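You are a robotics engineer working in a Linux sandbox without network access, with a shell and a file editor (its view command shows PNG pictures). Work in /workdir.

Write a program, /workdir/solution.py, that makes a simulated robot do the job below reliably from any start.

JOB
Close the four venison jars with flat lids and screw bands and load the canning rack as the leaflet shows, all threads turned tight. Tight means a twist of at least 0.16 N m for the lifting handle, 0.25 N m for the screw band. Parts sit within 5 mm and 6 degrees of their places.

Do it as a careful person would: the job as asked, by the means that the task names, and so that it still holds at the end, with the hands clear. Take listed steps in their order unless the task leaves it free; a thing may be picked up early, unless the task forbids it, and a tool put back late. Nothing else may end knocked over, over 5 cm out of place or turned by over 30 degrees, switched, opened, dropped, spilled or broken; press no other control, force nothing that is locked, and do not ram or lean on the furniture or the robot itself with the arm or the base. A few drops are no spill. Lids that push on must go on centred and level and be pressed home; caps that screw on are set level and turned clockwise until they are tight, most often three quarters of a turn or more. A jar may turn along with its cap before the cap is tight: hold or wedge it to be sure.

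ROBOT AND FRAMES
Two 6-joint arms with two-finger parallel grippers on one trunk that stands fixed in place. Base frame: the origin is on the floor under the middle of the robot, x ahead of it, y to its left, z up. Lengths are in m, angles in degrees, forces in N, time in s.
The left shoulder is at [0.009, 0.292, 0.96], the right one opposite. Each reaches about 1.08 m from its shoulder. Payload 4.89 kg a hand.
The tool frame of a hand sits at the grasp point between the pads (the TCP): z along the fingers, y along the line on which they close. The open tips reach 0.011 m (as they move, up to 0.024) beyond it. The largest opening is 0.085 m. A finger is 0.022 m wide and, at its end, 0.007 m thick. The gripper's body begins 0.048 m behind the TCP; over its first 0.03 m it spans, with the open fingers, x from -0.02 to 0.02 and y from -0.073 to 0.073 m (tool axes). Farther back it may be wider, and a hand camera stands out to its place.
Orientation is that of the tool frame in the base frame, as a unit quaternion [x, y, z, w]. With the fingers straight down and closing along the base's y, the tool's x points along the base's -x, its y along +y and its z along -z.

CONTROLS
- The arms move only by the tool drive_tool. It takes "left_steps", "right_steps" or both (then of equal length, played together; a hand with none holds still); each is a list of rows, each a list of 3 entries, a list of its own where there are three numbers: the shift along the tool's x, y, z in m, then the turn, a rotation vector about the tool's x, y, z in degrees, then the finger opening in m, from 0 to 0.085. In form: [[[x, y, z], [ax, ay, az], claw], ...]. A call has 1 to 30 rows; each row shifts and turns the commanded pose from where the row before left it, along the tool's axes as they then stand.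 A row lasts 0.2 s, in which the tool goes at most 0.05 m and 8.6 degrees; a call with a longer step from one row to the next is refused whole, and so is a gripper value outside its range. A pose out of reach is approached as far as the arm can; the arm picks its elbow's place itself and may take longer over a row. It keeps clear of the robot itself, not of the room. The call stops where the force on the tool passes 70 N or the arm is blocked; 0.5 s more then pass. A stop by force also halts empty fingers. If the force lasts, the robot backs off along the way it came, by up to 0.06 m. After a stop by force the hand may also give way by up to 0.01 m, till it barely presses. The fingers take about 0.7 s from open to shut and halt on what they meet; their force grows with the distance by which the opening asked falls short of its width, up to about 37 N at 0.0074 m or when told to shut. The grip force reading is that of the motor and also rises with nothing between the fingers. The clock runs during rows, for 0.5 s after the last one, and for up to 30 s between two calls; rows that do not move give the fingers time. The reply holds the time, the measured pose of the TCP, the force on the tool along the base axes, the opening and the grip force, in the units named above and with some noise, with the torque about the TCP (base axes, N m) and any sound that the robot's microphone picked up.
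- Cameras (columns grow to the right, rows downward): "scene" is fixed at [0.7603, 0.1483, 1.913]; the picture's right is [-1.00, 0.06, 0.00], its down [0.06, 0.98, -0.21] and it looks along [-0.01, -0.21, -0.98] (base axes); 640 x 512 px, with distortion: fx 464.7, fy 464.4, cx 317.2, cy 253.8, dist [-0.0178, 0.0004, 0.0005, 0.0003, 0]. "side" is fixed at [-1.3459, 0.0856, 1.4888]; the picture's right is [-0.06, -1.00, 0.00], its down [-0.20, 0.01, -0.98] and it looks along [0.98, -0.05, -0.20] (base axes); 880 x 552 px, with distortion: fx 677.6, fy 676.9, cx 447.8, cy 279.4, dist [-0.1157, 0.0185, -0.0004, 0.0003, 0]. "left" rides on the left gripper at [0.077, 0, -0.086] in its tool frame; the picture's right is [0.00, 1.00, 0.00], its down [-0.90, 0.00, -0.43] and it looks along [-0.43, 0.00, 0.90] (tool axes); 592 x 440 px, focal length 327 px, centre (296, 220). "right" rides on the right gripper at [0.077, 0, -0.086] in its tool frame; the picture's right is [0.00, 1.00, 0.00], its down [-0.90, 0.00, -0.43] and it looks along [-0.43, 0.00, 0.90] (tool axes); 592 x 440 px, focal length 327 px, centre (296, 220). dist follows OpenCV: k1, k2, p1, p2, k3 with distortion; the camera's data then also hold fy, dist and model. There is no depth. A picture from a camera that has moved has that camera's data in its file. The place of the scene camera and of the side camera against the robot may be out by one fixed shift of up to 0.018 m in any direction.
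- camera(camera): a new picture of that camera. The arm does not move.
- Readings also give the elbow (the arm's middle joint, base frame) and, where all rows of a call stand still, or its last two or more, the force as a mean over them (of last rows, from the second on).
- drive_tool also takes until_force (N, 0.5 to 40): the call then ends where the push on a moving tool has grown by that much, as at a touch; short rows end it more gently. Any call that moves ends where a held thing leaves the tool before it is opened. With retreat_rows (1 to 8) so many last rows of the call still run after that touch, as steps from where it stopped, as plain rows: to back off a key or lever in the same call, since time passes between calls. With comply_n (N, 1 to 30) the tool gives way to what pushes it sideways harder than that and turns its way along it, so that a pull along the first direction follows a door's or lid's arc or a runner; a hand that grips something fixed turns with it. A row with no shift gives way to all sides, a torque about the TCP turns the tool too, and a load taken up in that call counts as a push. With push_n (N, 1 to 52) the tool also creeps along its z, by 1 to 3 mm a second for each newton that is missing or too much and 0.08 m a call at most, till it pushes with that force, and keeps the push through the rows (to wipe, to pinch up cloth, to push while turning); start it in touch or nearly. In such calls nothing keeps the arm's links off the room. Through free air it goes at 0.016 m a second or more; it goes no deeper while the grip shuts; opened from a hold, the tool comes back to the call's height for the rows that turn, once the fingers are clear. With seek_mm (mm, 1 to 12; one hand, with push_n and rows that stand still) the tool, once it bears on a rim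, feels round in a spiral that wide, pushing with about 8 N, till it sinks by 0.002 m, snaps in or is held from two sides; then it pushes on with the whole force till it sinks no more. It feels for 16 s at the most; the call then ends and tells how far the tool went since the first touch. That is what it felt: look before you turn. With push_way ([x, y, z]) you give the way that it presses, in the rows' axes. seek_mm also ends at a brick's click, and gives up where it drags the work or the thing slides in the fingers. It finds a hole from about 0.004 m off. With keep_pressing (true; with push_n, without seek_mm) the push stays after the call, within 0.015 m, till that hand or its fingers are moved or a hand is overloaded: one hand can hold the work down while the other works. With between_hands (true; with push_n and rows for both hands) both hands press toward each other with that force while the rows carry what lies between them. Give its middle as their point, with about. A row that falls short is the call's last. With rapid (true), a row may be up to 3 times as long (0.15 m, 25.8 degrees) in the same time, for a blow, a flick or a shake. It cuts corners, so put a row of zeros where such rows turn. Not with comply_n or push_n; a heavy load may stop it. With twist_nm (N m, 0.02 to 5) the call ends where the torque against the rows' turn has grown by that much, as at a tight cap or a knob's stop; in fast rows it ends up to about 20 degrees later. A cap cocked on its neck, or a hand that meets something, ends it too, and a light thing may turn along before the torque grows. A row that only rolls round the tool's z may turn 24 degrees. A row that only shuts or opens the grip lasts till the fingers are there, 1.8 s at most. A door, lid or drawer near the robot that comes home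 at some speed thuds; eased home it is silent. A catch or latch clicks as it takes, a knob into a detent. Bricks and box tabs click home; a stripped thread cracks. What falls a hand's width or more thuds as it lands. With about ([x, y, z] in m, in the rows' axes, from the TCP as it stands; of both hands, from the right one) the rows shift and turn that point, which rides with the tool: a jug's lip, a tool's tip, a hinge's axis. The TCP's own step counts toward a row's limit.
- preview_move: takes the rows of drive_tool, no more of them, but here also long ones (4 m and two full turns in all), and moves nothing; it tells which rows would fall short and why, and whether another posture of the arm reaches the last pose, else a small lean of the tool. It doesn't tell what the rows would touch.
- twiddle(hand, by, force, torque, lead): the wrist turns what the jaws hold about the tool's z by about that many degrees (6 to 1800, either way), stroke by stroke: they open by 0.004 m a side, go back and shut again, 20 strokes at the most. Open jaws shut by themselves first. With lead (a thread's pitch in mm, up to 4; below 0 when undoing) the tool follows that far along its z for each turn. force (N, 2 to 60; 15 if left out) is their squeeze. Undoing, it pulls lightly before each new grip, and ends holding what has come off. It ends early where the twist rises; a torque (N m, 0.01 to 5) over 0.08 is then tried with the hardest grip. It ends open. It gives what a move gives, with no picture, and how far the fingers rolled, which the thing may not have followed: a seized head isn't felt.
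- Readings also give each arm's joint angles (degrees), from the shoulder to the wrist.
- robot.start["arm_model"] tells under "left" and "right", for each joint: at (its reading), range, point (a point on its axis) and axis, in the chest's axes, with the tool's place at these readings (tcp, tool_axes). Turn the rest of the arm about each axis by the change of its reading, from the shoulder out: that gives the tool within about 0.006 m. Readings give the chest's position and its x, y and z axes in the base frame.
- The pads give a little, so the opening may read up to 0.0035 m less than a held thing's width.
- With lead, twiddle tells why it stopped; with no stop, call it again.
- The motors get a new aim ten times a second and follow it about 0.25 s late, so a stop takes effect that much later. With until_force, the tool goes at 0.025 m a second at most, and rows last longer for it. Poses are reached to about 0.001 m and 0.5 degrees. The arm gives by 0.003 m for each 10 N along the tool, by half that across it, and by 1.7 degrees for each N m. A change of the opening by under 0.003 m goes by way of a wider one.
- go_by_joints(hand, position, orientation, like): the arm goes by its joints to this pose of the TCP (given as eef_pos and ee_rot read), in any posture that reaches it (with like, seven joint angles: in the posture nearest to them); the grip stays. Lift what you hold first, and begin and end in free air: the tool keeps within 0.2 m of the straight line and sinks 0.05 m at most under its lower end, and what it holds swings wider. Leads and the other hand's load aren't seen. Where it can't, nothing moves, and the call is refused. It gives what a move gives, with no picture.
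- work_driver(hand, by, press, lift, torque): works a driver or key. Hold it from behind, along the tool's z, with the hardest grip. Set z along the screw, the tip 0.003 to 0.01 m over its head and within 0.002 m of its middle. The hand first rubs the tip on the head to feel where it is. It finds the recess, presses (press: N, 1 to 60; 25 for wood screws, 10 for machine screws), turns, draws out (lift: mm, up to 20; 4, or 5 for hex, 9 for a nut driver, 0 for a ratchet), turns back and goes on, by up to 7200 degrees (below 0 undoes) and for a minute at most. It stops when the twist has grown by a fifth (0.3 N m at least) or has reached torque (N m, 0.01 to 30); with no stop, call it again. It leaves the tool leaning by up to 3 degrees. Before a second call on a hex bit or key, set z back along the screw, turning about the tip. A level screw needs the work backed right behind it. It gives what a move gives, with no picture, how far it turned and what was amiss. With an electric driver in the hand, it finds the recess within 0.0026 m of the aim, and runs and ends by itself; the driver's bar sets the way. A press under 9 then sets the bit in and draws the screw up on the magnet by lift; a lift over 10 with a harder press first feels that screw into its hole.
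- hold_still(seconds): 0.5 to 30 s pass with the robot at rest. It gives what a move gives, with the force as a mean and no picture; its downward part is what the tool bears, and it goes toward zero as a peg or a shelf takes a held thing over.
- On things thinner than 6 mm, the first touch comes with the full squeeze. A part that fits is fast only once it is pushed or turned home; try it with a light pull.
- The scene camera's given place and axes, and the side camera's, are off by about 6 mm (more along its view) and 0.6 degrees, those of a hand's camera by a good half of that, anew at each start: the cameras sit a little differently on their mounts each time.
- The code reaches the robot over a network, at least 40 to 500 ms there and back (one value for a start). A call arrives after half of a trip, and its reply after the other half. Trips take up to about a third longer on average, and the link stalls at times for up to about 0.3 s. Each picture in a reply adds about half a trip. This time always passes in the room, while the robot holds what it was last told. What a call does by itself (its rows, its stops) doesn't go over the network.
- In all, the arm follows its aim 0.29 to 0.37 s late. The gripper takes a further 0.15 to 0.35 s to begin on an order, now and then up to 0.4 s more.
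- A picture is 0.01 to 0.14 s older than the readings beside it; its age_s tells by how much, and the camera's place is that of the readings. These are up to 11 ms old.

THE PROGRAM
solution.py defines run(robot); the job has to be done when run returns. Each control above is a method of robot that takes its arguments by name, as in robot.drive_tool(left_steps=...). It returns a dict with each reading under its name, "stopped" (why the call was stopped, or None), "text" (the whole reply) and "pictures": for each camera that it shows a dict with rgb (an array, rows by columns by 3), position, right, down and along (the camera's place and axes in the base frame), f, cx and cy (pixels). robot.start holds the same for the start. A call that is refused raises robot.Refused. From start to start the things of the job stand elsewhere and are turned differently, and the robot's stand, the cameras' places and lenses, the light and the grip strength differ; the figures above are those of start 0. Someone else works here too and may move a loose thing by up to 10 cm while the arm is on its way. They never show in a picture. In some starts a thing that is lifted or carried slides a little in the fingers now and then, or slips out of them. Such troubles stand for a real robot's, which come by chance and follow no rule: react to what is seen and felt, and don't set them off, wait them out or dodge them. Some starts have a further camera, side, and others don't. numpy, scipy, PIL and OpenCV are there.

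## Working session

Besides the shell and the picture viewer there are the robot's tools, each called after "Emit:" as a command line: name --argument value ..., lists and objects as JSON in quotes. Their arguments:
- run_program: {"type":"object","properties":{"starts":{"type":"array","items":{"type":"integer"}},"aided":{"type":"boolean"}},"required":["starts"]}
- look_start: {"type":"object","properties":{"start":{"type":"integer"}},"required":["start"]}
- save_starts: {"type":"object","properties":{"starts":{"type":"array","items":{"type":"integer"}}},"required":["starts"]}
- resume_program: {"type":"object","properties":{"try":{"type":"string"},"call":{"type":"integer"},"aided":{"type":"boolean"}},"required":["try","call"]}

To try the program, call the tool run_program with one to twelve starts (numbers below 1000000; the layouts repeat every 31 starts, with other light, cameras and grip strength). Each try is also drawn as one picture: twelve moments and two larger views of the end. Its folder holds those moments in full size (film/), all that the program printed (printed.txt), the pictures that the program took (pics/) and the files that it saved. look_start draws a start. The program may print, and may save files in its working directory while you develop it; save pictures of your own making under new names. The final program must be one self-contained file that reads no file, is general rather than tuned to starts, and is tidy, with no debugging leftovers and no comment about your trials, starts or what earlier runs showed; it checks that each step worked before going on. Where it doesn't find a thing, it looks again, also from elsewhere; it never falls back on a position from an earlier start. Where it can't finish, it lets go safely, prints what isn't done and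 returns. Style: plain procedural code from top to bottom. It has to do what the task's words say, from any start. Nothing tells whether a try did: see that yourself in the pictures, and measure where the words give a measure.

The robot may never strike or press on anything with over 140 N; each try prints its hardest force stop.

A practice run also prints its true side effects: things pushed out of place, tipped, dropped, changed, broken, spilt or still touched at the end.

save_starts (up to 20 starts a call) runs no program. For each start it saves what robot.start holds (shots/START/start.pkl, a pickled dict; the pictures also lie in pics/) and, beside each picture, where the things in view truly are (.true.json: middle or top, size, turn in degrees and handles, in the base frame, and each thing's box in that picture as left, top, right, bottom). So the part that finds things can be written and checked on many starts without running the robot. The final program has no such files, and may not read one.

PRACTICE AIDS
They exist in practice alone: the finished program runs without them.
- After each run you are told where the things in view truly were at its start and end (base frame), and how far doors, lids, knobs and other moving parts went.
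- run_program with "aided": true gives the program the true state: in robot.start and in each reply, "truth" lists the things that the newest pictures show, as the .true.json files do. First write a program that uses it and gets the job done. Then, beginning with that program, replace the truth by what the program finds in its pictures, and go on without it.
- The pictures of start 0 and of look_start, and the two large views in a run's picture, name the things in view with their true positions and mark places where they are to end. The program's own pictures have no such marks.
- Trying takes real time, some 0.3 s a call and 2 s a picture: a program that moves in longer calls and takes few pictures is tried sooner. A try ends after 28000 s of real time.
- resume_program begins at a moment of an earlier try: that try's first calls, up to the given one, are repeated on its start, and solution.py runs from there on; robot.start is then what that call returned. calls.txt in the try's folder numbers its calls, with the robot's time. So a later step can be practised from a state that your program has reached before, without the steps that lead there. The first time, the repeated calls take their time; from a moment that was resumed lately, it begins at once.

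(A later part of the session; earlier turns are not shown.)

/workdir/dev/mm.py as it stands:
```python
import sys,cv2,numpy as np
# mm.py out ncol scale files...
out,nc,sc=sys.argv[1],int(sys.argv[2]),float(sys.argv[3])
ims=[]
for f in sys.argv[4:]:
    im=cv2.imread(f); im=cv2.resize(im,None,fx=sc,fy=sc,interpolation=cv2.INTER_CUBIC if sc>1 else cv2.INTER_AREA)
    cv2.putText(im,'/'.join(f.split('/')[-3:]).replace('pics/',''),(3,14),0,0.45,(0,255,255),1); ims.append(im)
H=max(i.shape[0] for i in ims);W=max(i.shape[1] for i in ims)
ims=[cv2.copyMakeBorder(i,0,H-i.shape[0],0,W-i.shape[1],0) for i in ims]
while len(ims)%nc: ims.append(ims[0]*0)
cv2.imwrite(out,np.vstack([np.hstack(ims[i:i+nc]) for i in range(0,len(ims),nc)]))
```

```bash
cd /workdir; cat dev/t7.py dev/t8.py dev/kin.py; n=$(wc -l < dev/lib1.py); for r in 008 009 010 012 013 016 017 018; do echo "=========== $r"; sed -n '/^def run/,$p' runs/${r}_start0/solution.py; done
```

```text
from coll import *
jar=np.array([0.065,0]); others=[np.array([0,0.065]),np.array([0,-0.065]),np.array([-0.065,0])]
Bh={w:slabs(w) for w in(60,62,72)}; Ph={w:slabpts(Bh[w]) for w in Bh}
def world(P,p,R): return P@R.T+p
def jarsdf(X,o): return min(sdf_cyl(X,o,0.030,0.92,1.0).min(),sdf_cyl(X,o,0.031,1.0,1.017).min())
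def env(X):
    return min(jarsdf(X,o) for o in others),(X[:,2]-0.914).min(),sdf_cyl(X,np.zeros(2),0.104,0.9,0.943).min()
for zc,sh in((0.968,0.009),(0.974,0.012)):
 for al in (30,35,40,45,50):
  for de in (35,45,50,55):
    R=down(-de+180,90-al); u=R[:,2].copy(); u[2]=0; u/=np.linalg.norm(u)
    p=np.r_[jar,zc]-sh*u
    X=world(Ph[72],p,R); own=jarsdf(world(Ph[60][Ph[60][:,2]<-0.022],p,R),jar)
    s=f'{zc} al {al} de {de} env {np.array(env(X)).round(3)*1000} own {own*1000:.0f} |'
    if de==45:
      for be,fl in((0,0),(15,0),(30,0)):
        dd=[]
        for ga in(-35,0,35,90):
            T=down(-de+ga,be,fl); low=0.0183*np.cos(np.radians(be))+0.011*np.sin(np.radians(be))
            t=np.r_[jar,1.003+low]
            Y=world(Ph[72],t,T); dd.append(sdf_hand(Bh[60],(Y-p)@R).min())
        s+=f' b{be}/{fl}: {np.round(np.array(dd)*1000)} e{env(Y)[0]*1000:.0f}'
    print(s)
import sys; sys.path.insert(0,'dev')
from geo import *
from scipy.spatial.transform import Rotation as Rot
ims=[]
for g in('g0','g1','g3'):
    d=L(f'runs/011_start0/ex_{g}.pkl'); p=np.array(d['r']['right_eef_pos']); R=Rot.from_quat(d['r']['right_ee_rot']).as_matrix()
    a=np.arange(-110,110,0.4)/1000; z=np.arange(-200,40,0.4)/1000
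    X=np.zeros((len(z),len(a),3)); X[...,1 if g!='g3' else 0]=a[None]; X[...,2]=z[:,None]
    uv=project(d['pic'],X@R.T+p).astype(np.float32)
    im=cv2.remap(d['pic']['rgb'],uv[...,0],uv[...,1],cv2.INTER_CUBIC)[...,::-1].copy()
    for k in range(0,len(z),50): cv2.line(im,(0,k),(600,k),(0,255,0),1); cv2.putText(im,str(round(z[k]*1000)),(0,k),0,0.4,(0,0,255))
    for k in range(25,len(a),50): cv2.line(im,(k,0),(k,600),(0,255,0),1); cv2.putText(im,str(round(a[k]*1000)),(k,12),0,0.4,(0,0,255))
    ims.append(im)
cv2.imwrite('dev/a.png',np.hstack(ims))
import numpy as np, pickle, json
from scipy.spatial.transform import Rotation as Rot
np.set_printoptions(precision=3,suppress=True,linewidth=200)
st=pickle.load(open('/workdir/shots/0/start.pkl','rb'))
AM=st['arm_model']; CH=np.array(st['chest position'])
J=[0,1,3,4,5,6]
def rot(a,t):
    K=np.array([[0,-a[2],a[1]],[a[2],0,-a[0]],[-a[1],a[0],0]]); return np.eye(3)+np.sin(t)*K+(1-np.cos(t))*K@K
def Rz(a): return rot([0,0,1],np.radians(a))
def Ry(a): return rot([0,1,0],np.radians(a))
def down(yaw,tilt=0,flip=0): return Rz(yaw)@Ry(-tilt)@np.diag([-1.,1,-1])@Rz(flip)
def fk(h,q):
    m=AM[h]; R=np.eye(3); t=CH.copy(); P=[];A=[]
    for i,j in enumerate(J):
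        a=np.array(m['axis'][j]); a=a/np.linalg.norm(a); p=np.array(m['point'][j])
        P.append(R@p+t); A.append(R@a)
        Q=rot(a,np.radians(q[i]-m['at'][j])); t=t+R@(p-Q@p); R=R@Q
    return R@np.array(m['tcp'])+t, R@np.array(m['tool_axes']).T, np.array(P), np.array(A)
def ik(h,p,R,q=None):
    m=AM[h]; q=np.array([m['at'][j] for j in J] if q is None else q,float)
    for it in range(60):
        t,T,P,A=fk(h,q)
        e=np.r_[p-t,0.3*Rot.from_matrix(R@T.T).as_rotvec()]
        if np.linalg.norm(e)<2e-4: return q
        Jm=np.vstack([np.cross(A,t-P).T,0.3*A.T])
        d=np.degrees(np.linalg.solve(Jm.T@Jm+1e-4*np.eye(6),Jm.T@e))
        q=q+d*min(1,20/np.abs(d).max()); q[2]=max(q[2],2)
    return None
def layouts():
    out=[]
    for i in range(31):
        T={}
        for c in ['scene','left','right','side']:
            for t in json.load(open(f'/workdir/shots/{i}/pics/000_{c}.true.json'))['things']: T[(t['name'],tuple(t['centre']))]=t
        d={}
        for t in T.values(): d.setdefault(t['name'].split()[-1],[]).append(np.r_[t['centre'],t['yaw']])
        out.append(d)
    return out
=========== 008
def run(robot):
    init(robot)
    move('left',[0.45,0.1,1.15],down(0)); move('left',[0.45,0.3,1.2],down(0))
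    h='right'
    b=np.array([0.728,-0.192,0.914])
    move(h,b+[0,0,0.16],down(0),w=0.08)
    settle(h,b+[0,0,0.0183+0.002]); snap(h,'bandin')
    grip(h,0.045); rep(h,'grip'); 
    move(h,b+[0,0,0.16],rest=2); r=snap(h,'bandheld'); print(near(r,'band',b)); rep(h,'held')
    t=np.array([0.657,-0.074,1.012])
    move(h,t+[0,0,0.06],down(170))
    settle(h,t+[0,0,0.028]); snap(h,'bandover'); rep(h)
    touch(h,np.array([0,0,-0.025]),4,0.001); rep(h,'down'); r=snap(h,'banddown'); print(near(r,'band',t),near(r,'jar',t),near(r,'lid',t))
    w=0.045
    for i in range(7):
        r=drive(h,[[[0,0,0],[0,0,8],w]]*5+[[[0,0,0],[0,0,0],w]]*2,push_n=8,twist_nm=0.4); rep(h,'turn'); 
        if i==0: print(r['text'])
        r2=snap(h,'turn%d'%i); print(near(r2,'band',t),near(r2,'jar',t),near(r2,'lid',t),near(r2,'rack',t))
        if r['stopped']: break
=========== 009
def run(robot):
    init(robot)
    h='right'
    t=np.array([0.657,-0.074,1.012]); w=0.045
    for k in range(2):
        grip(h,0.072); sync(h); rep(h,'open')
        drive(h,[[[0,0,0],[0,0,-20],0.072]]*14); rep(h,'back')
        grip(h,w); rep(h,'shut')
        for i in range(7):
            r=drive(h,[[[0,0,0],[0,0,4],w]]*10+[[[0,0,0],[0,0,0],w]]*2,push_n=8,twist_nm=0.4); rep(h,'turn'); 
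            r2=snap(h,'turn%d'%i); print(near(r2,'band',t),near(r2,'jar',t),near(r2,'lid',t),near(r2,'rack',t))
            if r['stopped']: return
=========== 010
def run(robot):
    init(robot)
    h='right'
    t=np.array([0.657,-0.074,1.012]); w=0.045
    grip(h,0.072); sync(h); rep(h,'open')
    move(h,[0.657,-0.073,1.0195]); 
    drive(h,[[[0,0,0],[0,0,-20],0.072]]*14); rep(h,'back')
    grip(h,w); rep(h,'shut')
    for f in (15,25,35,45,52):
        drive(h,[[[0,0,0],[0,0,0],w]]*10,push_n=f,keep_pressing=True); rep(h,'press')
        for i in range(3):
            r=drive(h,[[[0,0,0],[0,0,3],w]]*5+[[[0,0,0],[0,0,0],w]]*2,push_n=f,keep_pressing=True,twist_nm=0.4); rep(h,'turn'); 
            r2=snap(h,'turn%d'%i); print(near(r2,'band',t),near(r2,'jar',t),near(r2,'rack',t))
            if r['stopped']: return
=========== 012
def run(robot):
    init(robot)
    h='right'
    t=np.array([0.657,-0.074,1.012]); w=0.047
    grip(h,0.072); sync(h); rep(h,'open')
    move(h,[0.657,-0.073,1.06]); 
    drive(h,[[[0,0,0],[0,0,-20],w]]*14); rep(h,'back')
    settle(h,[0.6575,-0.073,1.042]); rep(h,'above'); state(h,t)
    touch(h,np.array([0,0,-0.012]),5); rep(h,'touch')
    for f in (15,30,42,52):
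        drive(h,[[[0,0,0],[0,0,0],w]]*10,push_n=f,keep_pressing=True); rep(h,'press')
        for i in range(3):
            r=drive(h,[[[0,0,0],[0,0,2],w]]*8,push_n=f,keep_pressing=True,twist_nm=0.5); rep(h,'turn')
            print('     mz',[still(0.5)[h+'_moment'][2] for k in range(4)])
            state(h,t)
            if r['stopped']: return
=========== 013
def run(robot):
    init(robot)
    h='right'; g='left'
    t=np.array([0.658,-0.072,1.012])
    if pose(h)[0][2]<1.03: grip(h,0.072)
    sync(h)
    move(h,[0.657,-0.073,1.09]); 
    R=down(90,55); p=np.array([t[0],t[1]-0.009,0.968])
    move(h,[0.657,-0.16,1.09],down(0),w=0.076); move(h,p-0.09*R[:,2]+[0,0,0.03],R); settle(h,p-0.06*R[:,2],R); rep(h,'pre')
    c,C=S['cmd'][h]; move(h,c+0.06*R[:,2],step=0.01,rest=2); rep(h,'in'); grip(h,0.0); still(); rep(h,'hold')
    move(g,[t[0],t[1],1.12],down(-70),w=0.072); settle(g,[t[0],t[1],1.05]); rep(g,'above'); state(g,t,'a')
    c,C=S['cmd'][g]; move(g,c-[0,0,0.028],step=0.01,rest=2); rep(g,'down'); grip(g,0.0); still(); rep(g,'grip');state(g,t,'b')
    snap('scene','sc')
    for i in range(14):
        r=drive(g,[[[0,0,0],[0,0,0.75],0.0]]*4); rep(g,'turn'); rep(h,'')
        print('     mz',[still(0.5)[g+'_moment'][2] for k in range(2)],[l for l in r['text'].split('\n') if 'sound' in l or 'hear' in l])
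        state(g,t)
        if r['stopped']: return
=========== 016
def run(robot):
    init(robot)
    h='left'; S['w'][h]=0.0
    az=-47; u=np.array([np.cos(np.radians(az)),np.sin(np.radians(az)),0]); v=np.array([-u[1],u[0],0])
    c,C=S['cmd'][h]
    move(h,c+0.003*u,Rot.from_rotvec(v*np.radians(3)).as_matrix()@C,rest=2); r=snap(h,'k0'); pt(r,'handle'); rep(h)
    H=things(r,'lifting handle')[0]
    k=pose(h)[0]+np.array([0.657,-0.008,1.027])-H['centre']
    for e in (0*v,0.001*v,0.002*v,0.003*v,-0.001*v,-0.002*v,-0.003*v,0.001*u,0.002*u,0.003*u,-0.001*u,-0.002*u,-0.003*u):
        settle(h,k+e); p=pose(h)[0]; c0=S['cmd'][h][0].copy()
        touch(h,np.array([0,0,-0.022]),3,step=0.001); q=(pose(h)[0]-k)*1000; print('off u,v,z',round(q@u,1),round(q@v,1),round(q[2],1)); r=snap(h,'k%d'%(S['r']['t'])); pt(r,'handle')
        move(h,c0)
=========== 017
def run(robot):
    init(robot)
    h='left'; S['w'][h]=0.0
    r=snap(h,'a'); pt(r,'handle','rack'); rep(h)
    grip(h,0.08); r=snap(h,'b'); pt(r,'handle','rack')
    c,C=S['cmd'][h]
    move(h,c-0.05*C[:,2]); move(h,c-0.05*C[:,2]+[0,0,0.04]); r=snap(h,'c'); pt(r,'handle','rack')
    k=np.array([0.657,-0.008,1.13])
    move(h,k+[0,0,0.03],down(43),w=0.045); rep(h); settle(h,k); r=snap(h,'d'); pt(r,'handle','rack')
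    c,C=S['cmd'][h]; move(h,c-[0,0,0.052],step=0.01,rest=2); rep(h,'down'); grip(h,0); rep(h,'grip')
    for s in range(4):
        for i in range(3):
            r=drive(h,[[[0,0,0],[0,0,5],0]]*12,push_n=6,twist_nm=0.25); rep(h,'turn'); r2=snap(h,'e'); pt(r2,'handle','rack')
            if r['stopped']: break
        if r['stopped']: break
        sync(h); grip(h,0.075); drive(h,[[[0,0,0],[0,0,-20],0.075]]*9); grip(h,0); rep(h,'regrip')
    sync(h)
    for i in range(6):
        r=drive(h,[[[0,0,0],[0,0,0.75],0]]*4,push_n=15); rep(h,'turn'); r2=snap(h,'e'); pt(r2,'handle','rack')
=========== 018
def run(robot):
    init(robot)
    h='left'; S['w'][h]=0.0
    k=np.array([0.657,-0.0075,1.073])
    grip(h,0.075); sync(h); settle(h,k); drive(h,[[[0,0,0],[0,0,18],0.075]]*9); grip(h,0); rep(h)
    for s in range(9):
        sync(h); grip(h,0.075); drive(h,[[[0,0,0],[0,0,-20],0.075]]*9); sync(h); settle(h,k); grip(h,0); rep(h,'regrip'); p0=pose(h)[0]
        r=drive(h,[[[0,0,0],[0,0,7.5],0]]*24,push_n=6,twist_nm=0.12); rep(h,'turn'); r2=snap(h,'e'); pt(r2,'handle','rack')
        if r['stopped']: break
        k[:2]=(p0+pose(h)[0])[:2]/2; k[2]-=0.0006
    sync(h)
    for i in range(10):
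        r=drive(h,[[[0,0,0],[0,0,0.5],0]]*4,push_n=20); rep(h,'turn'); r2=snap(h,'e'); pt(r2,'handle','rack'); print([l for l in r['text'].split('\n') if 'sound' in l or 'hear' in l])
```

```bash
cd /workdir; cd dev; python t7.py; cd ..; for r in 010 013; do echo "=========== $r"; cut -c1-200 runs/${r}_start0/printed.txt | sed 's/ q=.*//' | head -70; done
```

```text
0.968 al 30 de 35 env [15.  9.  8.] own 7 |
0.968 al 30 de 45 env [9. 9. 8.] own 7 | b0/0: [  2.  13.   2. -10.] e13 b15/0: [ 6. 16.  6. -6.] e13 b30/0: [ 7. 19.  7. -6.] e12
0.968 al 30 de 50 env [3. 9. 8.] own 7 |
0.968 al 30 de 55 env [-3.  9.  8.] own 7 |
0.968 al 35 de 35 env [15. 20.  7.] own 6 |
0.968 al 35 de 45 env [ 7. 20.  7.] own 6 | b0/0: [ -1.  11.  -1. -12.] e13 b15/0: [  2.  13.   2. -12.] e13 b30/0: [  5.  16.   5. -11.] e12
0.968 al 35 de 50 env [ 1. 20.  7.] own 6 |
0.968 al 35 de 55 env [-3. 20.  7.] own 6 |
0.968 al 40 de 35 env [15. 31.  7.] own 3 |
0.968 al 40 de 45 env [ 4. 31.  7.] own 3 | b0/0: [ -5.   9.  -5. -12.] e13 b15/0: [ -2.  11.  -2. -12.] e13 b30/0: [ 0. 13.  0. -9.] e12
0.968 al 40 de 50 env [-1. 31.  7.] own 3 |
0.968 al 40 de 55 env [-4. 31.  7.] own 3 |
0.968 al 45 de 35 env [14. 36.  7.] own -1 |
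0.968 al 45 de 45 env [ 2. 36.  7.] own -1 | b0/0: [ -6.   6.  -6. -11.] e13 b15/0: [ -6.   8.  -6. -12.] e13 b30/0: [ -5.   9.  -5. -11.] e12
0.968 al 45 de 50 env [-3. 36.  7.] own -1 |
0.968 al 45 de 55 env [-6. 36.  7.] own -1 |
0.968 al 50 de 35 env [12. 35.  6.] own -0 |
0.968 al 50 de 45 env [ 0. 35.  6.] own -0 | b0/0: [ -6.   2.  -6. -17.] e13 b15/0: [ -6.   4.  -6. -16.] e13 b30/0: [ -6.   6.  -6. -15.] e12
0.968 al 50 de 50 env [-4. 35.  6.] own -0 |
0.968 al 50 de 55 env [-8. 35.  6.] own -0 |
0.974 al 30 de 35 env [16. 15. 14.] own 9 |
0.974 al 30 de 45 env [10. 15. 14.] own 9 | b0/0: [-1. 10. -1. -8.] e13 b15/0: [ 2. 12.  2. -7.] e13 b30/0: [ 4. 15.  4. -7.] e12
0.974 al 30 de 50 env [ 4. 15. 14.] own 9 |
0.974 al 30 de 55 env [-1. 15. 14.] own 9 |
0.974 al 35 de 35 env [16. 26. 13.] own 7 |
0.974 al 35 de 45 env [ 8. 26. 13.] own 7 | b0/0: [ -3.   8.  -3. -11.] e13 b15/0: [ -1.  10.  -1. -12.] e13 b30/0: [ 1. 13.  1. -9.] e12
0.974 al 35 de 50 env [ 2. 26. 13.] own 7 |
0.974 al 35 de 55 env [-3. 26. 13.] own 7 |
0.974 al 40 de 35 env [16. 37. 13.] own 6 |
0.974 al 40 de 45 env [ 6. 37. 13.] own 6 | b0/0: [ -4.   6.  -4. -12.] e13 b15/0: [ -3.   8.  -3. -12.] e13 b30/0: [-2. 10. -2. -7.] e12
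0.974 al 40 de 50 env [ 0. 37. 13.] own 6 |
0.974 al 40 de 55 env [-5. 37. 13.] own 6 |
0.974 al 45 de 35 env [16. 42. 13.] own 4 |
0.974 al 45 de 45 env [ 4. 42. 13.] own 4 | b0/0: [ -6.   4.  -6. -12.] e13 b15/0: [ -6.   5.  -6. -12.] e13 b30/0: [-5.  7. -5. -7.] e12
0.974 al 45 de 50 env [-1. 42. 13.] own 4 |
0.974 al 45 de 55 env [-6. 42. 13.] own 4 |
0.974 al 50 de 35 env [14. 41. 12.] own 2 |
0.974 al 50 de 45 env [ 2. 41. 12.] own 2 | b0/0: [ -6.   2.  -6. -14.] e13 b15/0: [ -6.   3.  -6. -14.] e13 b30/0: [ -6.   4.  -6. -13.] e12
0.974 al 50 de 50 env [-3. 41. 12.] own 2 |
0.974 al 50 de 55 env [-7. 41. 12.] own 2 |
=========== 010
[241.0] open right p=[ 0.6574 -0.073   1.0137] err=[0. 0. 0.] rot=[0. 0. 0.] F=[-1.0, 0.4, -0.2] M=[0.03, 0.0, 0.03] w=0.0731 g=0.1
[245.6] back right p=[ 0.6561 -0.0727  1.0157] err=[-0.9  0.3 -3.8] rot=[ 0.29 -0.22  0.01] F=[-0.3, 0.1, -0.1] M=[-0.02, 0.0, 0.0] w=0.0731 g=0.1
[246.9] shut right p=[ 0.6562 -0.0727  1.0167] err=[-0.8  0.3 -2.8] rot=[ 0.28 -0.33  0.01] F=[0.5, 0.5, 1.6] M=[-0.01, -0.03, 0.0] w=0.062 g=36.9
[249.7] press right p=[ 0.6563 -0.0727  1.0166] err=[-0.7  0.3 -2.9] rot=[ 0.27 -0.44  0.01] F=[-1.3, -1.2, 16.8] M=[-0.05, 0.04, 0.02] w=0.062 g=37.2
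[251.9] turn right p=[ 0.657  -0.072   1.0164] err=[ 0.   1.  -3.1] rot=[ 0.35 -0.46  0.15] F=[1.3, 1.7, 15.7] M=[0.14, -0.01, 0.07] w=0.062 g=36.5
([0.658, -0.073, 1.008], -22.0, 0, [1.0, 1.016]) ([0.658, -0.073, 0.966], -63.0, 0, [0.92, 1.012]) ([0.657, -0.008, 0.938], -45.0, 0, [0.914, 0.963])
[254.3] turn right p=[ 0.6569 -0.072   1.0163] err=[-0.1  1.  -3.2] rot=[ 0.32 -0.47  0.49] F=[2.0, 1.3, 15.1] M=[-0.03, -0.04, 0.06] w=0.0618 g=36.4
([0.658, -0.073, 1.008], -36.0, 0, [1.0, 1.016]) ([0.658, -0.073, 0.966], -78.0, 0, [0.92, 1.012]) ([0.657, -0.008, 0.938], -45.0, 0, [0.914, 0.963])
[256.6] turn right p=[ 0.6566 -0.0722  1.0161] err=[-0.4  0.8 -3.4] rot=[ 0.38 -0.78  0.34] F=[-0.3, -0.8, 12.9] M=[-0.01, -0.08, 0.04] w=0.0618 g=36.5
([0.657, -0.073, 1.008], -51.0, 0, [1.0, 1.016]) ([0.657, -0.073, 0.966], -93.0, 0, [0.92, 1.012]) ([0.657, -0.008, 0.938], -45.0, 0, [0.914, 0.963])
[259.5] press right p=[ 0.6567 -0.0721  1.0052] err=[ -0.3   0.9 -14.3] rot=[ 0.33 -0.63 -0.17] F=[0.2, -0.3, 18.8] M=[-0.04, 0.04, -0.09] w=0.0618 g=36.8
[261.7] turn right p=[ 0.6571 -0.0721  1.0006] err=[  0.1   0.9 -18.9] rot=[ 0.28 -0.63  0.47] F=[1.4, -1.1, 25.9] M=[-0.08, 0.02, 0.11] w=0.0608 g=36.9
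([0.658, -0.073, 1.008], -60.0, 0, [1.0, 1.016]) ([0.658, -0.073, 0.966], -102.0, 0, [0.92, 1.012]) ([0.657, -0.008, 0.938], -45.0, 0, [0.914, 0.963])
[264.0] turn right p=[ 0.657  -0.0723  1.0004] err=[  0.    0.7 -19.1] rot=[ 0.39 -0.62  0.62] F=[0.7, 0.7, 25.7] M=[-0.11, 0.07, 0.12] w=0.0608 g=36.5
([0.657, -0.074, 1.008], -75.0, 0, [1.0, 1.016]) ([0.657, -0.074, 0.966], -116.0, 0, [0.92, 1.012]) ([0.657, -0.008, 0.938], -45.0, 0, [0.914, 0.963])
[266.4] turn right p=[ 0.6568 -0.0723  1.0003] err=[ -0.2   0.7 -19.2] rot=[ 0.17 -0.61  0.29] F=[0.0, -1.8, 25.7] M=[-0.12, 0.07, 0.18] w=0.0608 g=37.0
([0.657, -0.074, 1.008], -90.0, 0, [1.0, 1.016]) ([0.657, -0.074, 0.966], -131.0, 0, [0.92, 1.012]) ([0.657, -0.008, 0.938], -45.0, 0, [0.914, 0.963])
[269.3] press right p=[ 0.657  -0.0722  0.9856] err=[  0.    0.8 -33.9] rot=[ 0.35 -0.47 -0.03] F=[-0.7, -1.3, 33.3] M=[-0.06, 0.2, 0.03] w=0.06 g=36.6
[272.3] turn right p=[ 0.6575 -0.072   0.9854] err=[  0.5   1.  -34.1] rot=[ 0.28 -0.63  0.46] F=[0.2, -2.5, 35.1] M=[-0.19, 0.22, 0.21] w=0.06 g=36.8
([0.657, -0.073, 1.008], -104.0, 0, [1.0, 1.016]) ([0.657, -0.073, 0.966], -144.0, 0, [0.92, 1.012]) ([0.657, -0.008, 0.938], -45.0, 0, [0.914, 0.963])
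[274.6] turn right p=[ 0.6577 -0.0723  0.9854] err=[  0.7   0.7 -34.1] rot=[ 0.33 -0.57  0.53] F=[-0.5, -0.5, 34.8] M=[-0.15, 0.21, 0.21] w=0.06 g=36.6
([0.657, -0.073, 1.008], -118.0, 0, [1.0, 1.016]) ([0.657, -0.073, 0.966], -159.0, 0, [0.92, 1.012]) ([0.657, -0.008, 0.938], -45.0, 0, [0.914, 0.963])
[276.9] turn right p=[ 0.6576 -0.0722  0.9853] err=[  0.6   0.8 -34.2] rot=[ 0.21 -0.72  0.64] F=[0.3, -2.1, 35.2] M=[-0.15, 0.24, 0.19] w=0.06 g=37.0
([0.656, -0.073, 1.008], -133.0, 0, [1.0, 1.016]) ([0.657, -0.073, 0.966], -174.0, 0, [0.92, 1.012]) ([0.657, -0.008, 0.938], -45.0, 0, [0.914, 0.963])
[279.8] press right p=[ 0.6576 -0.0721  0.9851] err=[  0.6   0.9 -34.4] rot=[ 0.42 -1.02  0.28] F=[-0.3, -0.2, 44.2] M=[-0.14, 0.26, 0.07] w=0.0603 g=36.9
[282.8] turn right p=[ 0.6579 -0.072   0.9849] err=[  0.9   1.  -34.6] rot=[ 0.41 -0.89  0.73] F=[-1.1, -0.1, 46.4] M=[-0.21, 0.12, 0.23] w=0.0603 g=36.8
([0.657, -0.073, 1.008], -148.0, 0, [1.0, 1.016]) ([0.657, -0.072, 0.966], 171.0, 0, [0.92, 1.012]) ([0.657, -0.008, 0.938], -45.0, 0, [0.914, 0.963])
[285.1] turn right p=[ 0.6584 -0.0719  0.9849] err=[  1.4   1.1 -34.6] rot=[ 0.33 -1.02  0.61] F=[1.5, -0.1, 46.9] M=[-0.24, 0.14, 0.19] w=0.0603 g=37.3
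([0.657, -0.072, 1.008], -163.0, 0, [1.0, 1.016]) ([0.657, -0.072, 0.966], 156.0, 0, [0.92, 1.012]) ([0.657, -0.008, 0.938], -45.0, 0, [0.914, 0.963])
[287.4] turn right p=[ 0.6584 -0.072   0.9848] err=[  1.4   1.  -34.7] rot=[ 0.23 -0.9   0.59] F=[-1.7, -0.7, 44.3] M=[-0.25, 0.15, 0.27] w=0.0603 g=36.5
([0.657, -0.072, 1.008], -178.0, 0, [1.0, 1.016]) ([0.657, -0.072, 0.966], 141.0, 0, [0.92, 1.012]) ([0.657, -0.008, 0.938], -45.0, 0, [0.914, 0.963])
[290.4] press right p=[ 0.6584 -0.0719  0.9847] err=[  1.4   1.1 -34.8] rot=[ 0.23 -0.9   0.24] F=[-1.5, -0.9, 52.2] M=[-0.24, 0.22, 0.07] w=0.0603 g=36.8
[293.3] turn right p=[ 0.6584 -0.0717  0.9847] err=[  1.4   1.3 -34.8] rot=[ 0.14 -0.88  0.87] F=[0.7, -3.1, 52.4] M=[-0.23, 0.24, 0.3] w=0.0603 g=36.0
([0.657, -0.072, 1.008], 167.0, 0, [1.0, 1.016]) ([0.657, -0.072, 0.966], 127.0, 0, [0.92, 1.012]) ([0.657, -0.008, 0.938], -45.0, 0, [0.914, 0.963])
[295.7] turn right p=[ 0.6584 -0.0721  0.9846] err=[  1.4   0.9 -34.9] rot=[ 0.06 -0.86  0.85] F=[3.0, -2.2, 52.8] M=[-0.24, 0.46, 0.22] w=0.0603 g=36.4
([0.658, -0.072, 1.008], 152.0, 0, [1.0, 1.016]) ([0.658, -0.072, 0.966], 112.0, 0, [0.92, 1.012]) ([0.657, -0.008, 0.938], -45.0, 0, [0.914, 0.963])
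[298.0] turn right p=[ 0.6583 -0.0721  0.9846] err=[  1.3   0.9 -34.9] rot=[ 0.03 -0.72  0.7 ] F=[-1.2, -2.7, 52.2] M=[-0.2, 0.49, 0.29] w=0.0609 g=36.9
([0.658, -0.072, 1.008], 137.0, 0, [1.0, 1.016]) ([0.658, -0.072, 0.966], 97.0, 0, [0.92, 1.012]) ([0.657, -0.008, 0.938], -45.0, 0, [0.914, 0.963])
=========== 013
settled 2 [ 0.8    -0.6509 -0.7146]
[254.2] pre right p=[ 0.6588 -0.1308  1.0017] err=[ 0.5     0.6965 -3.4583] rot=[ 0.23 -0.07  0.14] F=[0.6, -0.5, -0.9] M=[0.01, 0.01, -0.02] w=0.077 g=0.1
[256.5] in right p=[ 0.6579 -0.0828  0.968 ] err=[-0.4    -0.4526 -2.7438] rot=[ 0.23 -0.07  0.14] F=[-0.5, -0.8, 0.9] M=[0.01, -0.01, 0.02] w=0.077 g=0.0
[259.9] hold right p=[ 0.658  -0.0828  0.9681] err=[-0.3    -0.4526 -2.6438] rot=[ 0.31 -0.07  0.14] F=[0.8, 0.9, 0.1] M=[-0.01, -0.01, 0.03] w=0.0595 g=36.7
settled 2 [-1.1  0.3 -0.9]
[267.6] above left p=[ 0.6569 -0.0717  1.0491] err=[-0.4 -0.6 -1. ] rot=[-0.03  0.16  0.11] F=[-0.6, 0.6, 0.3] M=[-0.01, 0.0, 0.01] w=0.0721 g=0.2
      band ([0.658, -0.073, 1.008], -7.0, 0, [1.0, 1.016]) jar ([0.658, -0.073, 0.966], -49.0, 0, [0.92, 1.012]) rel 42.0
[269.5] down left p=[ 0.6571 -0.071   1.022 ] err=[-0.2  0.1 -0.1] rot=[-0.03  0.16  0.11] F=[0.3, 0.1, 0.6] M=[-0.02, 0.0, 0.03] w=0.0721 g=0.2
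[272.6] grip left p=[ 0.6571 -0.0709  1.0223] err=[-0.2  0.2  0.2] rot=[-0.03  0.16 -0.05] F=[-0.5, -0.5, 3.2] M=[-0.04, -0.02, 0.09] w=0.0618 g=36.8
      band ([0.658, -0.073, 1.008], -7.0, 0, [1.0, 1.016]) jar ([0.658, -0.073, 0.966], -49.0, 0, [0.92, 1.012]) rel 42.0
[274.5] turn left p=[ 0.6573 -0.0709  1.0223] err=[-0.   0.2  0.2] rot=[-0.09  0.07  0.57] F=[-0.1, -0.4, 3.8] M=[0.06, -0.01, 0.37] w=0.0618 g=36.7
[274.5]  right p=[ 0.6578 -0.0825  0.9681] err=[-0.5    -0.1526 -2.6438] rot=[ 0.23 -0.06 -0.58] F=[0.2, 0.2, 0.4] M=[-0.05, 0.0, -0.46] w=0.0595 g=36.9
     mz [0.29, 0.21] []
      band ([0.658, -0.073, 1.008], -10.0, 0, [1.0, 1.016]) jar ([0.658, -0.073, 0.966], -50.0, 0, [0.92, 1.012]) rel 40.0
[278.4] turn left p=[ 0.6574 -0.071   1.0223] err=[0.1 0.1 0.2] rot=[-0.09  0.07  1.37] F=[-0.1, -0.8, 4.3] M=[0.02, -0.12, 0.63] w=0.0618 g=37.2
[278.4]  right p=[ 0.6578 -0.0825  0.9681] err=[-0.5    -0.1526 -2.6438] rot=[ 0.2  -0.09 -1.05] F=[-0.1, 0.5, -0.7] M=[-0.02, 0.09, -0.67] w=0.0595 g=36.7
     mz [0.59, 0.59] []
      band ([0.658, -0.073, 1.008], -12.0, 0, [1.0, 1.016]) jar ([0.658, -0.073, 0.966], -50.0, 0, [0.92, 1.012]) rel 38.0
[282.2] turn left p=[ 0.6576 -0.0707  1.0222] err=[0.3 0.4 0.1] rot=[-0.16 -0.02  1.66] F=[-0.3, 0.7, 2.8] M=[0.01, -0.06, 0.79] w=0.0623 g=36.9
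[282.2]  right p=[ 0.6579 -0.0826  0.9681] err=[-0.4    -0.2526 -2.6438] rot=[ 0.27 -0.09 -1.23] F=[-0.7, 0.6, 0.3] M=[-0.08, 0.01, -0.81] w=0.0595 g=36.5
     mz [0.68, 0.56] []
      band ([0.658, -0.073, 1.008], -13.0, 0, [1.0, 1.016]) jar ([0.658, -0.073, 0.966], -50.0, 0, [0.92, 1.012]) rel 37.0
[286.2] turn left p=[ 0.658  -0.0706  1.022 ] err=[ 0.7  0.5 -0.1] rot=[-0.16 -0.01  1.41] F=[0.4, 0.1, 0.3] M=[0.02, -0.03, 0.7] w=0.0623 g=37.1
[286.2]  right p=[ 0.658  -0.0828  0.9681] err=[-0.3    -0.4526 -2.6438] rot=[ 0.2  -0.02 -1.2 ] F=[0.2, -0.1, -0.2] M=[-0.1, 0.02, -0.69] w=0.0595 g=36.6
     mz [0.65, 0.41] []
      band ([0.658, -0.073, 1.008], -14.0, 0, [1.0, 1.016]) jar ([0.658, -0.073, 0.966], -50.0, 0, [0.92, 1.012]) rel 36.0
[290.1] turn left p=[ 0.6579 -0.071   1.022 ] err=[ 0.6  0.1 -0.1] rot=[-0.08 -0.08  1.  ] F=[0.3, 1.1, -1.2] M=[0.04, -0.01, 0.58] w=0.0623 g=36.6
[290.1]  right p=[ 0.6578 -0.0829  0.9682] err=[-0.5    -0.5526 -2.5438] rot=[ 0.27 -0.09 -0.87] F=[-1.0, 0.2, 0.4] M=[-0.08, -0.01, -0.56] w=0.0595 g=36.6
     mz [0.44, 0.44] []
      band ([0.658, -0.073, 1.008], -14.0, 0, [1.0, 1.016]) jar ([0.658, -0.073, 0.966], -50.0, 0, [0.92, 1.012]) rel 36.0
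[294.1] turn left p=[ 0.6579 -0.0708  1.0219] err=[ 0.6  0.3 -0.2] rot=[-0.08 -0.08  0.75] F=[0.9, 0.2, 1.0] M=[0.01, 0.03, 0.43] w=0.0613 g=37.0
[294.1]  right p=[ 0.6577 -0.0828  0.9682] err=[-0.6    -0.4526 -2.5438] rot=[ 0.2  -0.1  -0.69] F=[-2.0, -0.5, 0.1] M=[-0.09, -0.05, -0.49] w=0.0595 g=36.7
     mz [0.4, 0.38] []
      band ([0.658, -0.073, 1.008], -14.0, 0, [1.0, 1.016]) jar ([0.658, -0.073, 0.966], -50.0, 0, [0.92, 1.012]) rel 36.0
[298.0] turn left p=[ 0.6581 -0.0707  1.022 ] err=[ 0.8  0.4 -0.1] rot=[-0.08 -0.24  0.35] F=[0.0, -0.4, 0.5] M=[-0.03, -0.07, 0.36] w=0.0612 g=34.6
[298.0]  right p=[ 0.6579 -0.0826  0.9682] err=[-0.4    -0.2526 -2.5438] rot=[ 0.09  0.01 -0.36] F=[0.5, 0.2, -0.9] M=[-0.07, 0.1, -0.37] w=0.0595 g=36.4
     mz [0.2, 0.32] []
      band ([0.658, -0.073, 1.008], -14.0, 0, [1.0, 1.016]) jar ([0.658, -0.073, 0.966], -50.0, 0, [0.92, 1.012]) rel 36.0
[301.9] turn left p=[ 0.6579 -0.0703  1.022 ] err=[ 0.6  0.8 -0.1] rot=[-0.09 -0.24  1.41] F=[3.6, -0.3, 1.1] M=[0.02, -0.01, 0.66] w=0.0609 g=34.4
[301.9]  right p=[ 0.6576 -0.0828  0.9682] err=[-0.7    -0.4526 -2.5438] rot=[ 0.09 -0.2  -1.02] F=[-2.9, -0.1, 0.1] M=[-0.12, -0.17, -0.6] w=0.0595 g=36.3
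     mz [0.7, 0.42] []
      band ([0.658, -0.073, 1.008], -15.0, 0, [1.0, 1.016]) jar ([0.658, -0.073, 0.966], -50.0, 0, [0.92, 1.012]) rel 35.0
[305.8] turn left p=[ 0.6584 -0.0703  1.0222] err=[1.1 0.8 0.1] rot=[-0.17 -0.15  1.81] F=[0.8, -0.1, 1.3] M=[0.01, 0.1, 0.92] w=0.0609 g=34.6
[305.8]  right p=[ 0.6579 -0.0829  0.9683] err=[-0.4    -0.5526 -2.4438] rot=[ 0.02 -0.12 -1.34] F=[-0.4, -0.1, 1.1] M=[-0.12, -0.13, -0.91] w=0.0595 g=35.8
     mz [0.88, 0.67] []
      band ([0.658, -0.073, 1.008], -16.0, 0, [1.0, 1.016]) jar ([0.658, -0.073, 0.966], -51.0, 0, [0.92, 1.012]) rel 35.0
[309.7] turn left p=[ 0.6584 -0.0705  1.0222] err=[1.1 0.6 0.1] rot=[-0.09 -0.07  1.56] F=[2.3, -0.4, 0.6] M=[0.01, 0.05, 0.92] w=0.0609 g=34.9
[309.7]  right p=[ 0.6577 -0.0827  0.9684] err=[-0.6    -0.3526 -2.3438] rot=[ 0.2  -0.23 -1.49] F=[-2.0, 1.3, 0.1] M=[-0.08, -0.14, -0.88] w=0.0595 g=35.1
     mz [0.74, 0.82] []
      band ([0.658, -0.074, 1.008], -19.0, 0, [1.0, 1.016]) jar ([0.658, -0.073, 0.966], -53.0, 0, [0.92, 1.012]) rel 34.0
[313.6] turn left p=[ 0.6582 -0.0708  1.0221] err=[ 0.9  0.3 -0. ] rot=[-0.25 -0.05  1.8 ] F=[4.7, -1.0, -0.1] M=[-0.02, -0.22, 0.98] w=0.0613 g=34.4
[313.6]  right p=[ 0.6574 -0.0825  0.9683] err=[-0.9    -0.1526 -2.4438] rot=[ 0.2  -0.09 -1.42] F=[-3.8, 1.8, 0.4] M=[-0.05, -0.05, -0.91] w=0.059 g=34.1
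     mz [0.74, 0.94] []
      band ([0.658, -0.074, 1.008], -21.0, 0, [1.0, 1.016]) jar ([0.658, -0.074, 0.966], -56.0, 0, [0.92, 1.012]) rel 35.0
[317.4] turn left p=[ 0.6581 -0.0712  1.0219] err=[ 0.8 -0.1 -0.2] rot=[-0.18 -0.14  2.03] F=[4.7, -1.5, 1.4] M=[-0.01, -0.05, 1.1] w=0.0613 g=34.9
[317.4]  right p=[ 0.6574 -0.0826  0.9684] err=[-0.9    -0.2526 -2.3438] rot=[ 0.2  -0.15 -1.63] F=[-4.8, 1.7, 0.8] M=[-0.11, -0.11, -1.03] w=0.0586 g=33.3
     mz [1.16, 0.93] []
      band ([0.657, -0.075, 1.008], -23.0, 0, [1.0, 1.016]) jar ([0.658, -0.075, 0.966], -57.0, 0, [0.92, 1.012]) rel 34.0
[321.4] turn left p=[ 0.6583 -0.0699  1.0221] err=[ 1.   1.2 -0. ] rot=[-0.21 -0.29  1.91] F=[6.0, -1.4, -0.1] M=[-0.05, -0.06, 1.04] w=0.0617 g=36.1
[321.4]  right p=[ 0.6571 -0.0826  0.9684] err=[-1.2    -0.2526 -2.3438] rot=[ 0.2  -0.23 -1.49] F=[-5.9, 1.1, -0.1] M=[-0.07, -0.19, -0.94] w=0.0586 g=33.8
     mz [1.02, 0.87] []
      band ([0.657, -0.075, 1.008], -24.0, 0, [1.0, 1.016]) jar ([0.657, -0.074, 0.966], -57.0, 0, [0.92, 1.012]) rel 33.0
[325.2] turn left p=[ 0.6586 -0.0703  1.022 ] err=[ 1.3  0.8 -0.1] rot=[-0.03 -0.16  1.38] F=[5.0, 0.0, 0.2] M=[-0.07, -0.17, 0.8] w=0.0619 g=37.3
[325.2]  right p=[ 0.6571 -0.0827  0.9684] err=[-1.2    -0.3526 -2.3438] rot=[ 0.31 -0.13 -1.16] F=[-5.9, -0.5, 0.5] M=[0.05, -0.08, -0.77] w=0.0586 g=33.7
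     mz [0.49, 0.7] []
      band ([0.657, -0.075, 1.008], -23.0, 0, [1.0, 1.016]) jar ([0.657, -0.075, 0.966], -56.0, 0, [0.92, 1.012]) rel 33.0
```

```bash
cd /workdir; ls runs/013_start0 | head -30; python dev/mm.py dev/a.png 2 1 runs/020_start5/v06[1-4]*.png
```

```text
calls.txt
ex_a.pkl
ex_a.png
ex_b.pkl
ex_b.png
ex_s.pkl
ex_s.png
ex_sc.pkl
ex_sc.png
film
film.png
pics
printed.txt
solution.py
```

View /workdir/dev/a.png

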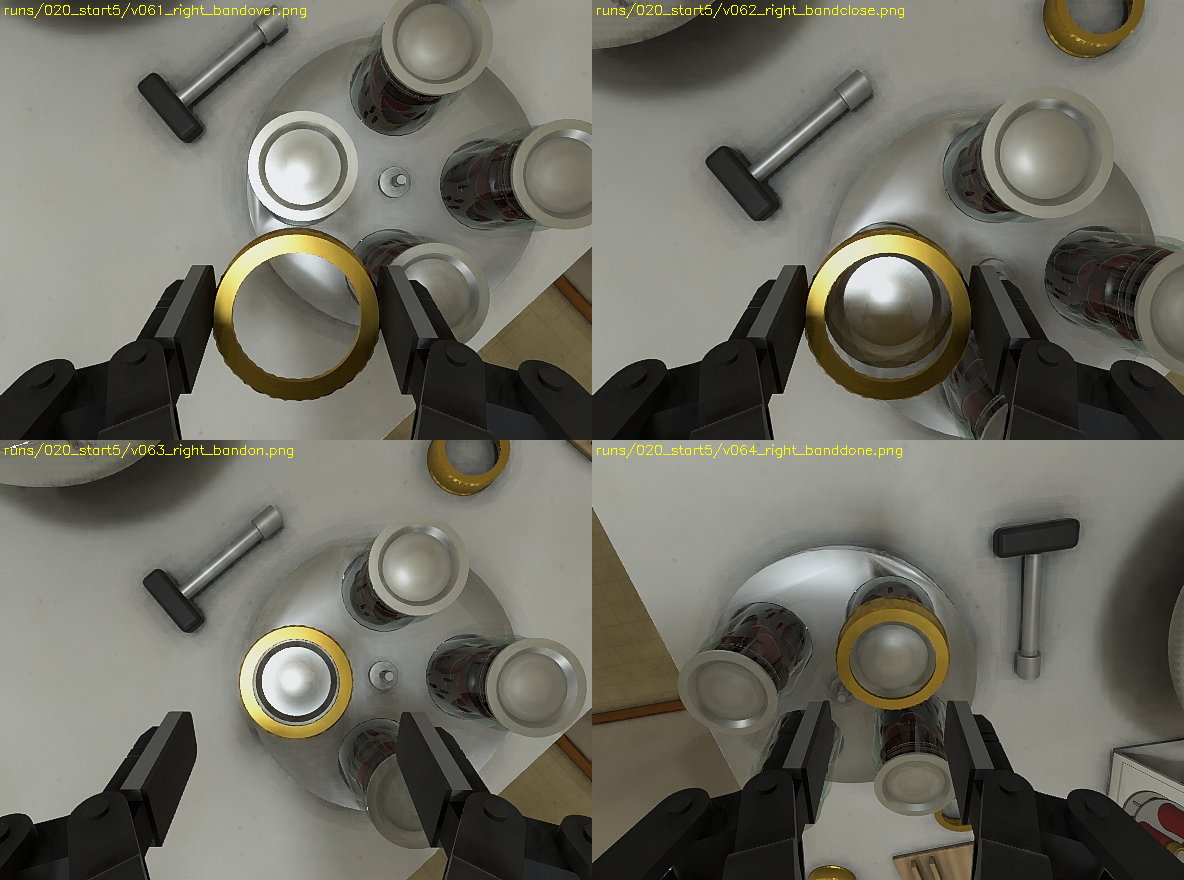

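```bash
cd /workdir; awk '$2>380 && $2<393' runs/020_start8/calls.txt; cut -c1-200 runs/012_start0/printed.txt | sed 's/ q=.*//' | grep -v "mz" | tail -26 | cut -c1-190
```

```text
267 382.2 s drive_tool
268 387.2 s drive_tool
269 389.9 s drive_tool
270 391.9 s drive_tool
271 392.9 s drive_tool
      band ([0.657, -0.072, 1.008], -23.0, 0, [1.0, 1.016]) jar ([0.657, -0.072, 0.966], -65.0, 0, [0.92, 1.012]) rel 42.0 lid ([0.657, -0.072, 1.011], -1.0, 0, [1.009, 1.014]) ([0.657, -0.0
[262.2] turn right p=[ 0.6574 -0.0721  1.037 ] err=[-1.2  1.3 -0.2] rot=[ 0.32 -0.47  0.27] F=[0.4, -0.8, 13.9] M=[-0.02, -0.01, 0.13] w=0.0476 g=2.5
      band ([0.657, -0.072, 1.008], -39.0, 0, [1.0, 1.016]) jar ([0.657, -0.072, 0.966], -80.0, 0, [0.92, 1.012]) rel 41.0 lid ([0.657, -0.072, 1.011], -17.0, 0, [1.009, 1.014]) ([0.657, -0.
[269.1] turn right p=[ 0.6577 -0.0719  1.0369] err=[-0.9  1.5 -0.3] rot=[ 0.49 -0.33  0.47] F=[-0.7, -0.6, 16.1] M=[0.0, 0.02, 0.11] w=0.0476 g=2.9
      band ([0.658, -0.072, 1.008], -54.0, 0, [1.0, 1.016]) jar ([0.658, -0.072, 0.966], -96.0, 0, [0.92, 1.012]) rel 42.0 lid ([0.657, -0.071, 1.011], -32.0, 0, [1.009, 1.014]) ([0.657, -0.
[276.4] press right p=[ 0.6575 -0.0719  1.0364] err=[-1.1  1.5 -0.8] rot=[ 0.32 -0.63 -0.04] F=[-0.6, 0.0, 29.1] M=[0.05, 0.07, 0.02] w=0.0491 g=7.8
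[278.8] turn right p=[ 0.6574 -0.0718  1.0364] err=[-1.2  1.6 -0.8] rot=[ 0.45 -0.76  0.69] F=[-1.5, -1.9, 29.6] M=[-0.03, 0.01, 0.18] w=0.0491 g=7.7
      band ([0.658, -0.071, 1.008], -70.0, 0, [1.0, 1.016]) jar ([0.658, -0.071, 0.966], -111.0, 0, [0.92, 1.012]) rel 41.0 lid ([0.658, -0.071, 1.011], -48.0, 0, [1.009, 1.014]) ([0.657, -0
[286.0] turn right p=[ 0.6577 -0.0718  1.0362] err=[-0.9  1.6 -1. ] rot=[ 0.21 -0.94  0.52] F=[0.5, 1.0, 29.2] M=[-0.02, -0.03, 0.21] w=0.0491 g=8.6
      band ([0.659, -0.072, 1.008], -86.0, 0, [1.0, 1.016]) jar ([0.659, -0.072, 0.966], -126.0, 0, [0.92, 1.012]) rel 40.0 lid ([0.658, -0.071, 1.011], -63.0, 0, [1.009, 1.014]) ([0.657, -0
[292.9] turn right p=[ 0.6576 -0.072   1.0362] err=[-1.   1.4 -1. ] rot=[ 0.27 -0.95  0.75] F=[0.4, 0.1, 31.5] M=[-0.08, -0.09, 0.17] w=0.0497 g=8.9
      band ([0.659, -0.072, 1.008], -102.0, 0, [1.0, 1.016]) jar ([0.659, -0.072, 0.966], -142.0, 0, [0.92, 1.012]) rel 40.0 lid ([0.659, -0.072, 1.011], -79.0, 0, [1.009, 1.014]) ([0.657, -
[300.2] press right p=[ 0.6575 -0.072   1.036 ] err=[-1.1  1.4 -1.2] rot=[ 0.32 -1.2   0.26] F=[-1.7, 0.3, 43.6] M=[-0.06, 0.04, -0.04] w=0.0497 g=13.2
[303.8] turn right p=[ 0.6575 -0.0719  1.036 ] err=[-1.1  1.5 -1.2] rot=[ 0.23 -1.29  0.93] F=[-2.1, -1.9, 41.0] M=[-0.15, 0.05, 0.29] w=0.0497 g=12.7
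      band ([0.659, -0.072, 1.008], -117.0, 0, [1.0, 1.016]) jar ([0.659, -0.072, 0.966], -157.0, 0, [0.92, 1.012]) rel 40.0 lid ([0.659, -0.072, 1.011], -94.0, 0, [1.009, 1.014]) ([0.657, -
[311.0] turn right p=[ 0.6579 -0.0719  1.036 ] err=[-0.7  1.5 -1.2] rot=[ 0.13 -1.38  0.82] F=[1.3, 0.4, 42.8] M=[-0.23, 0.01, 0.3] w=0.0497 g=13.7
      band ([0.659, -0.072, 1.008], -133.0, 0, [1.0, 1.016]) jar ([0.659, -0.072, 0.966], -172.0, 0, [0.92, 1.012]) rel 39.0 lid ([0.659, -0.072, 1.011], -110.0, 0, [1.009, 1.014]) ([0.657, 
[318.7] turn right p=[ 0.658 -0.072  1.036] err=[-0.6  1.4 -1.2] rot=[-0.04 -1.35  0.82] F=[0.3, 0.1, 43.5] M=[-0.26, 0.07, 0.3] w=0.0497 g=12.6
      band ([0.659, -0.073, 1.008], -149.0, 0, [1.0, 1.016]) jar ([0.659, -0.073, 0.966], 172.0, 0, [0.92, 1.012]) rel 39.0 lid ([0.659, -0.073, 1.011], -126.0, 0, [1.009, 1.014]) ([0.657, -
[326.0] press right p=[ 0.658  -0.072   1.0357] err=[-0.6  1.4 -1.5] rot=[-0.23 -1.51  0.24] F=[-1.4, -0.1, 51.2] M=[-0.35, 0.1, 0.01] w=0.0501 g=16.2
[329.2] turn right p=[ 0.6584 -0.0723  1.0357] err=[-0.2  1.1 -1.5] rot=[ 0.26 -1.14  0.9 ] F=[-1.3, -1.6, 51.6] M=[-0.25, 0.2, 0.34] w=0.0507 g=17.4
      band ([0.659, -0.072, 1.008], -165.0, 0, [1.0, 1.016]) jar ([0.659, -0.072, 0.966], 157.0, 0, [0.92, 1.012]) rel 38.0 lid ([0.659, -0.072, 1.011], -141.0, 0, [1.009, 1.014]) ([0.657, -
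[336.9] turn right p=[ 0.6585 -0.0723  1.0356] err=[-0.1  1.1 -1.6] rot=[ 0.01 -1.23  0.95] F=[1.7, -1.5, 52.8] M=[-0.35, 0.28, 0.4] w=0.0507 g=17.5
      band ([0.659, -0.072, 1.008], 179.0, 0, [1.0, 1.016]) jar ([0.659, -0.072, 0.966], 141.0, 0, [0.92, 1.012]) rel 38.0 lid ([0.659, -0.072, 1.011], -157.0, 0, [1.009, 1.014]) ([0.657, -0
[344.6] turn right p=[ 0.6577 -0.0722  1.0356] err=[-0.9  1.2 -1.6] rot=[ 0.48 -1.07  0.91] F=[-1.5, -3.2, 51.7] M=[-0.07, 0.23, 0.36] w=0.0507 g=16.6
      band ([0.658, -0.071, 1.008], 163.0, 0, [1.0, 1.016]) jar ([0.659, -0.071, 0.966], 126.0, 0, [0.92, 1.012]) rel 37.0 lid ([0.659, -0.071, 1.011], -172.0, 0, [1.009, 1.014]) ([0.657, -0
```

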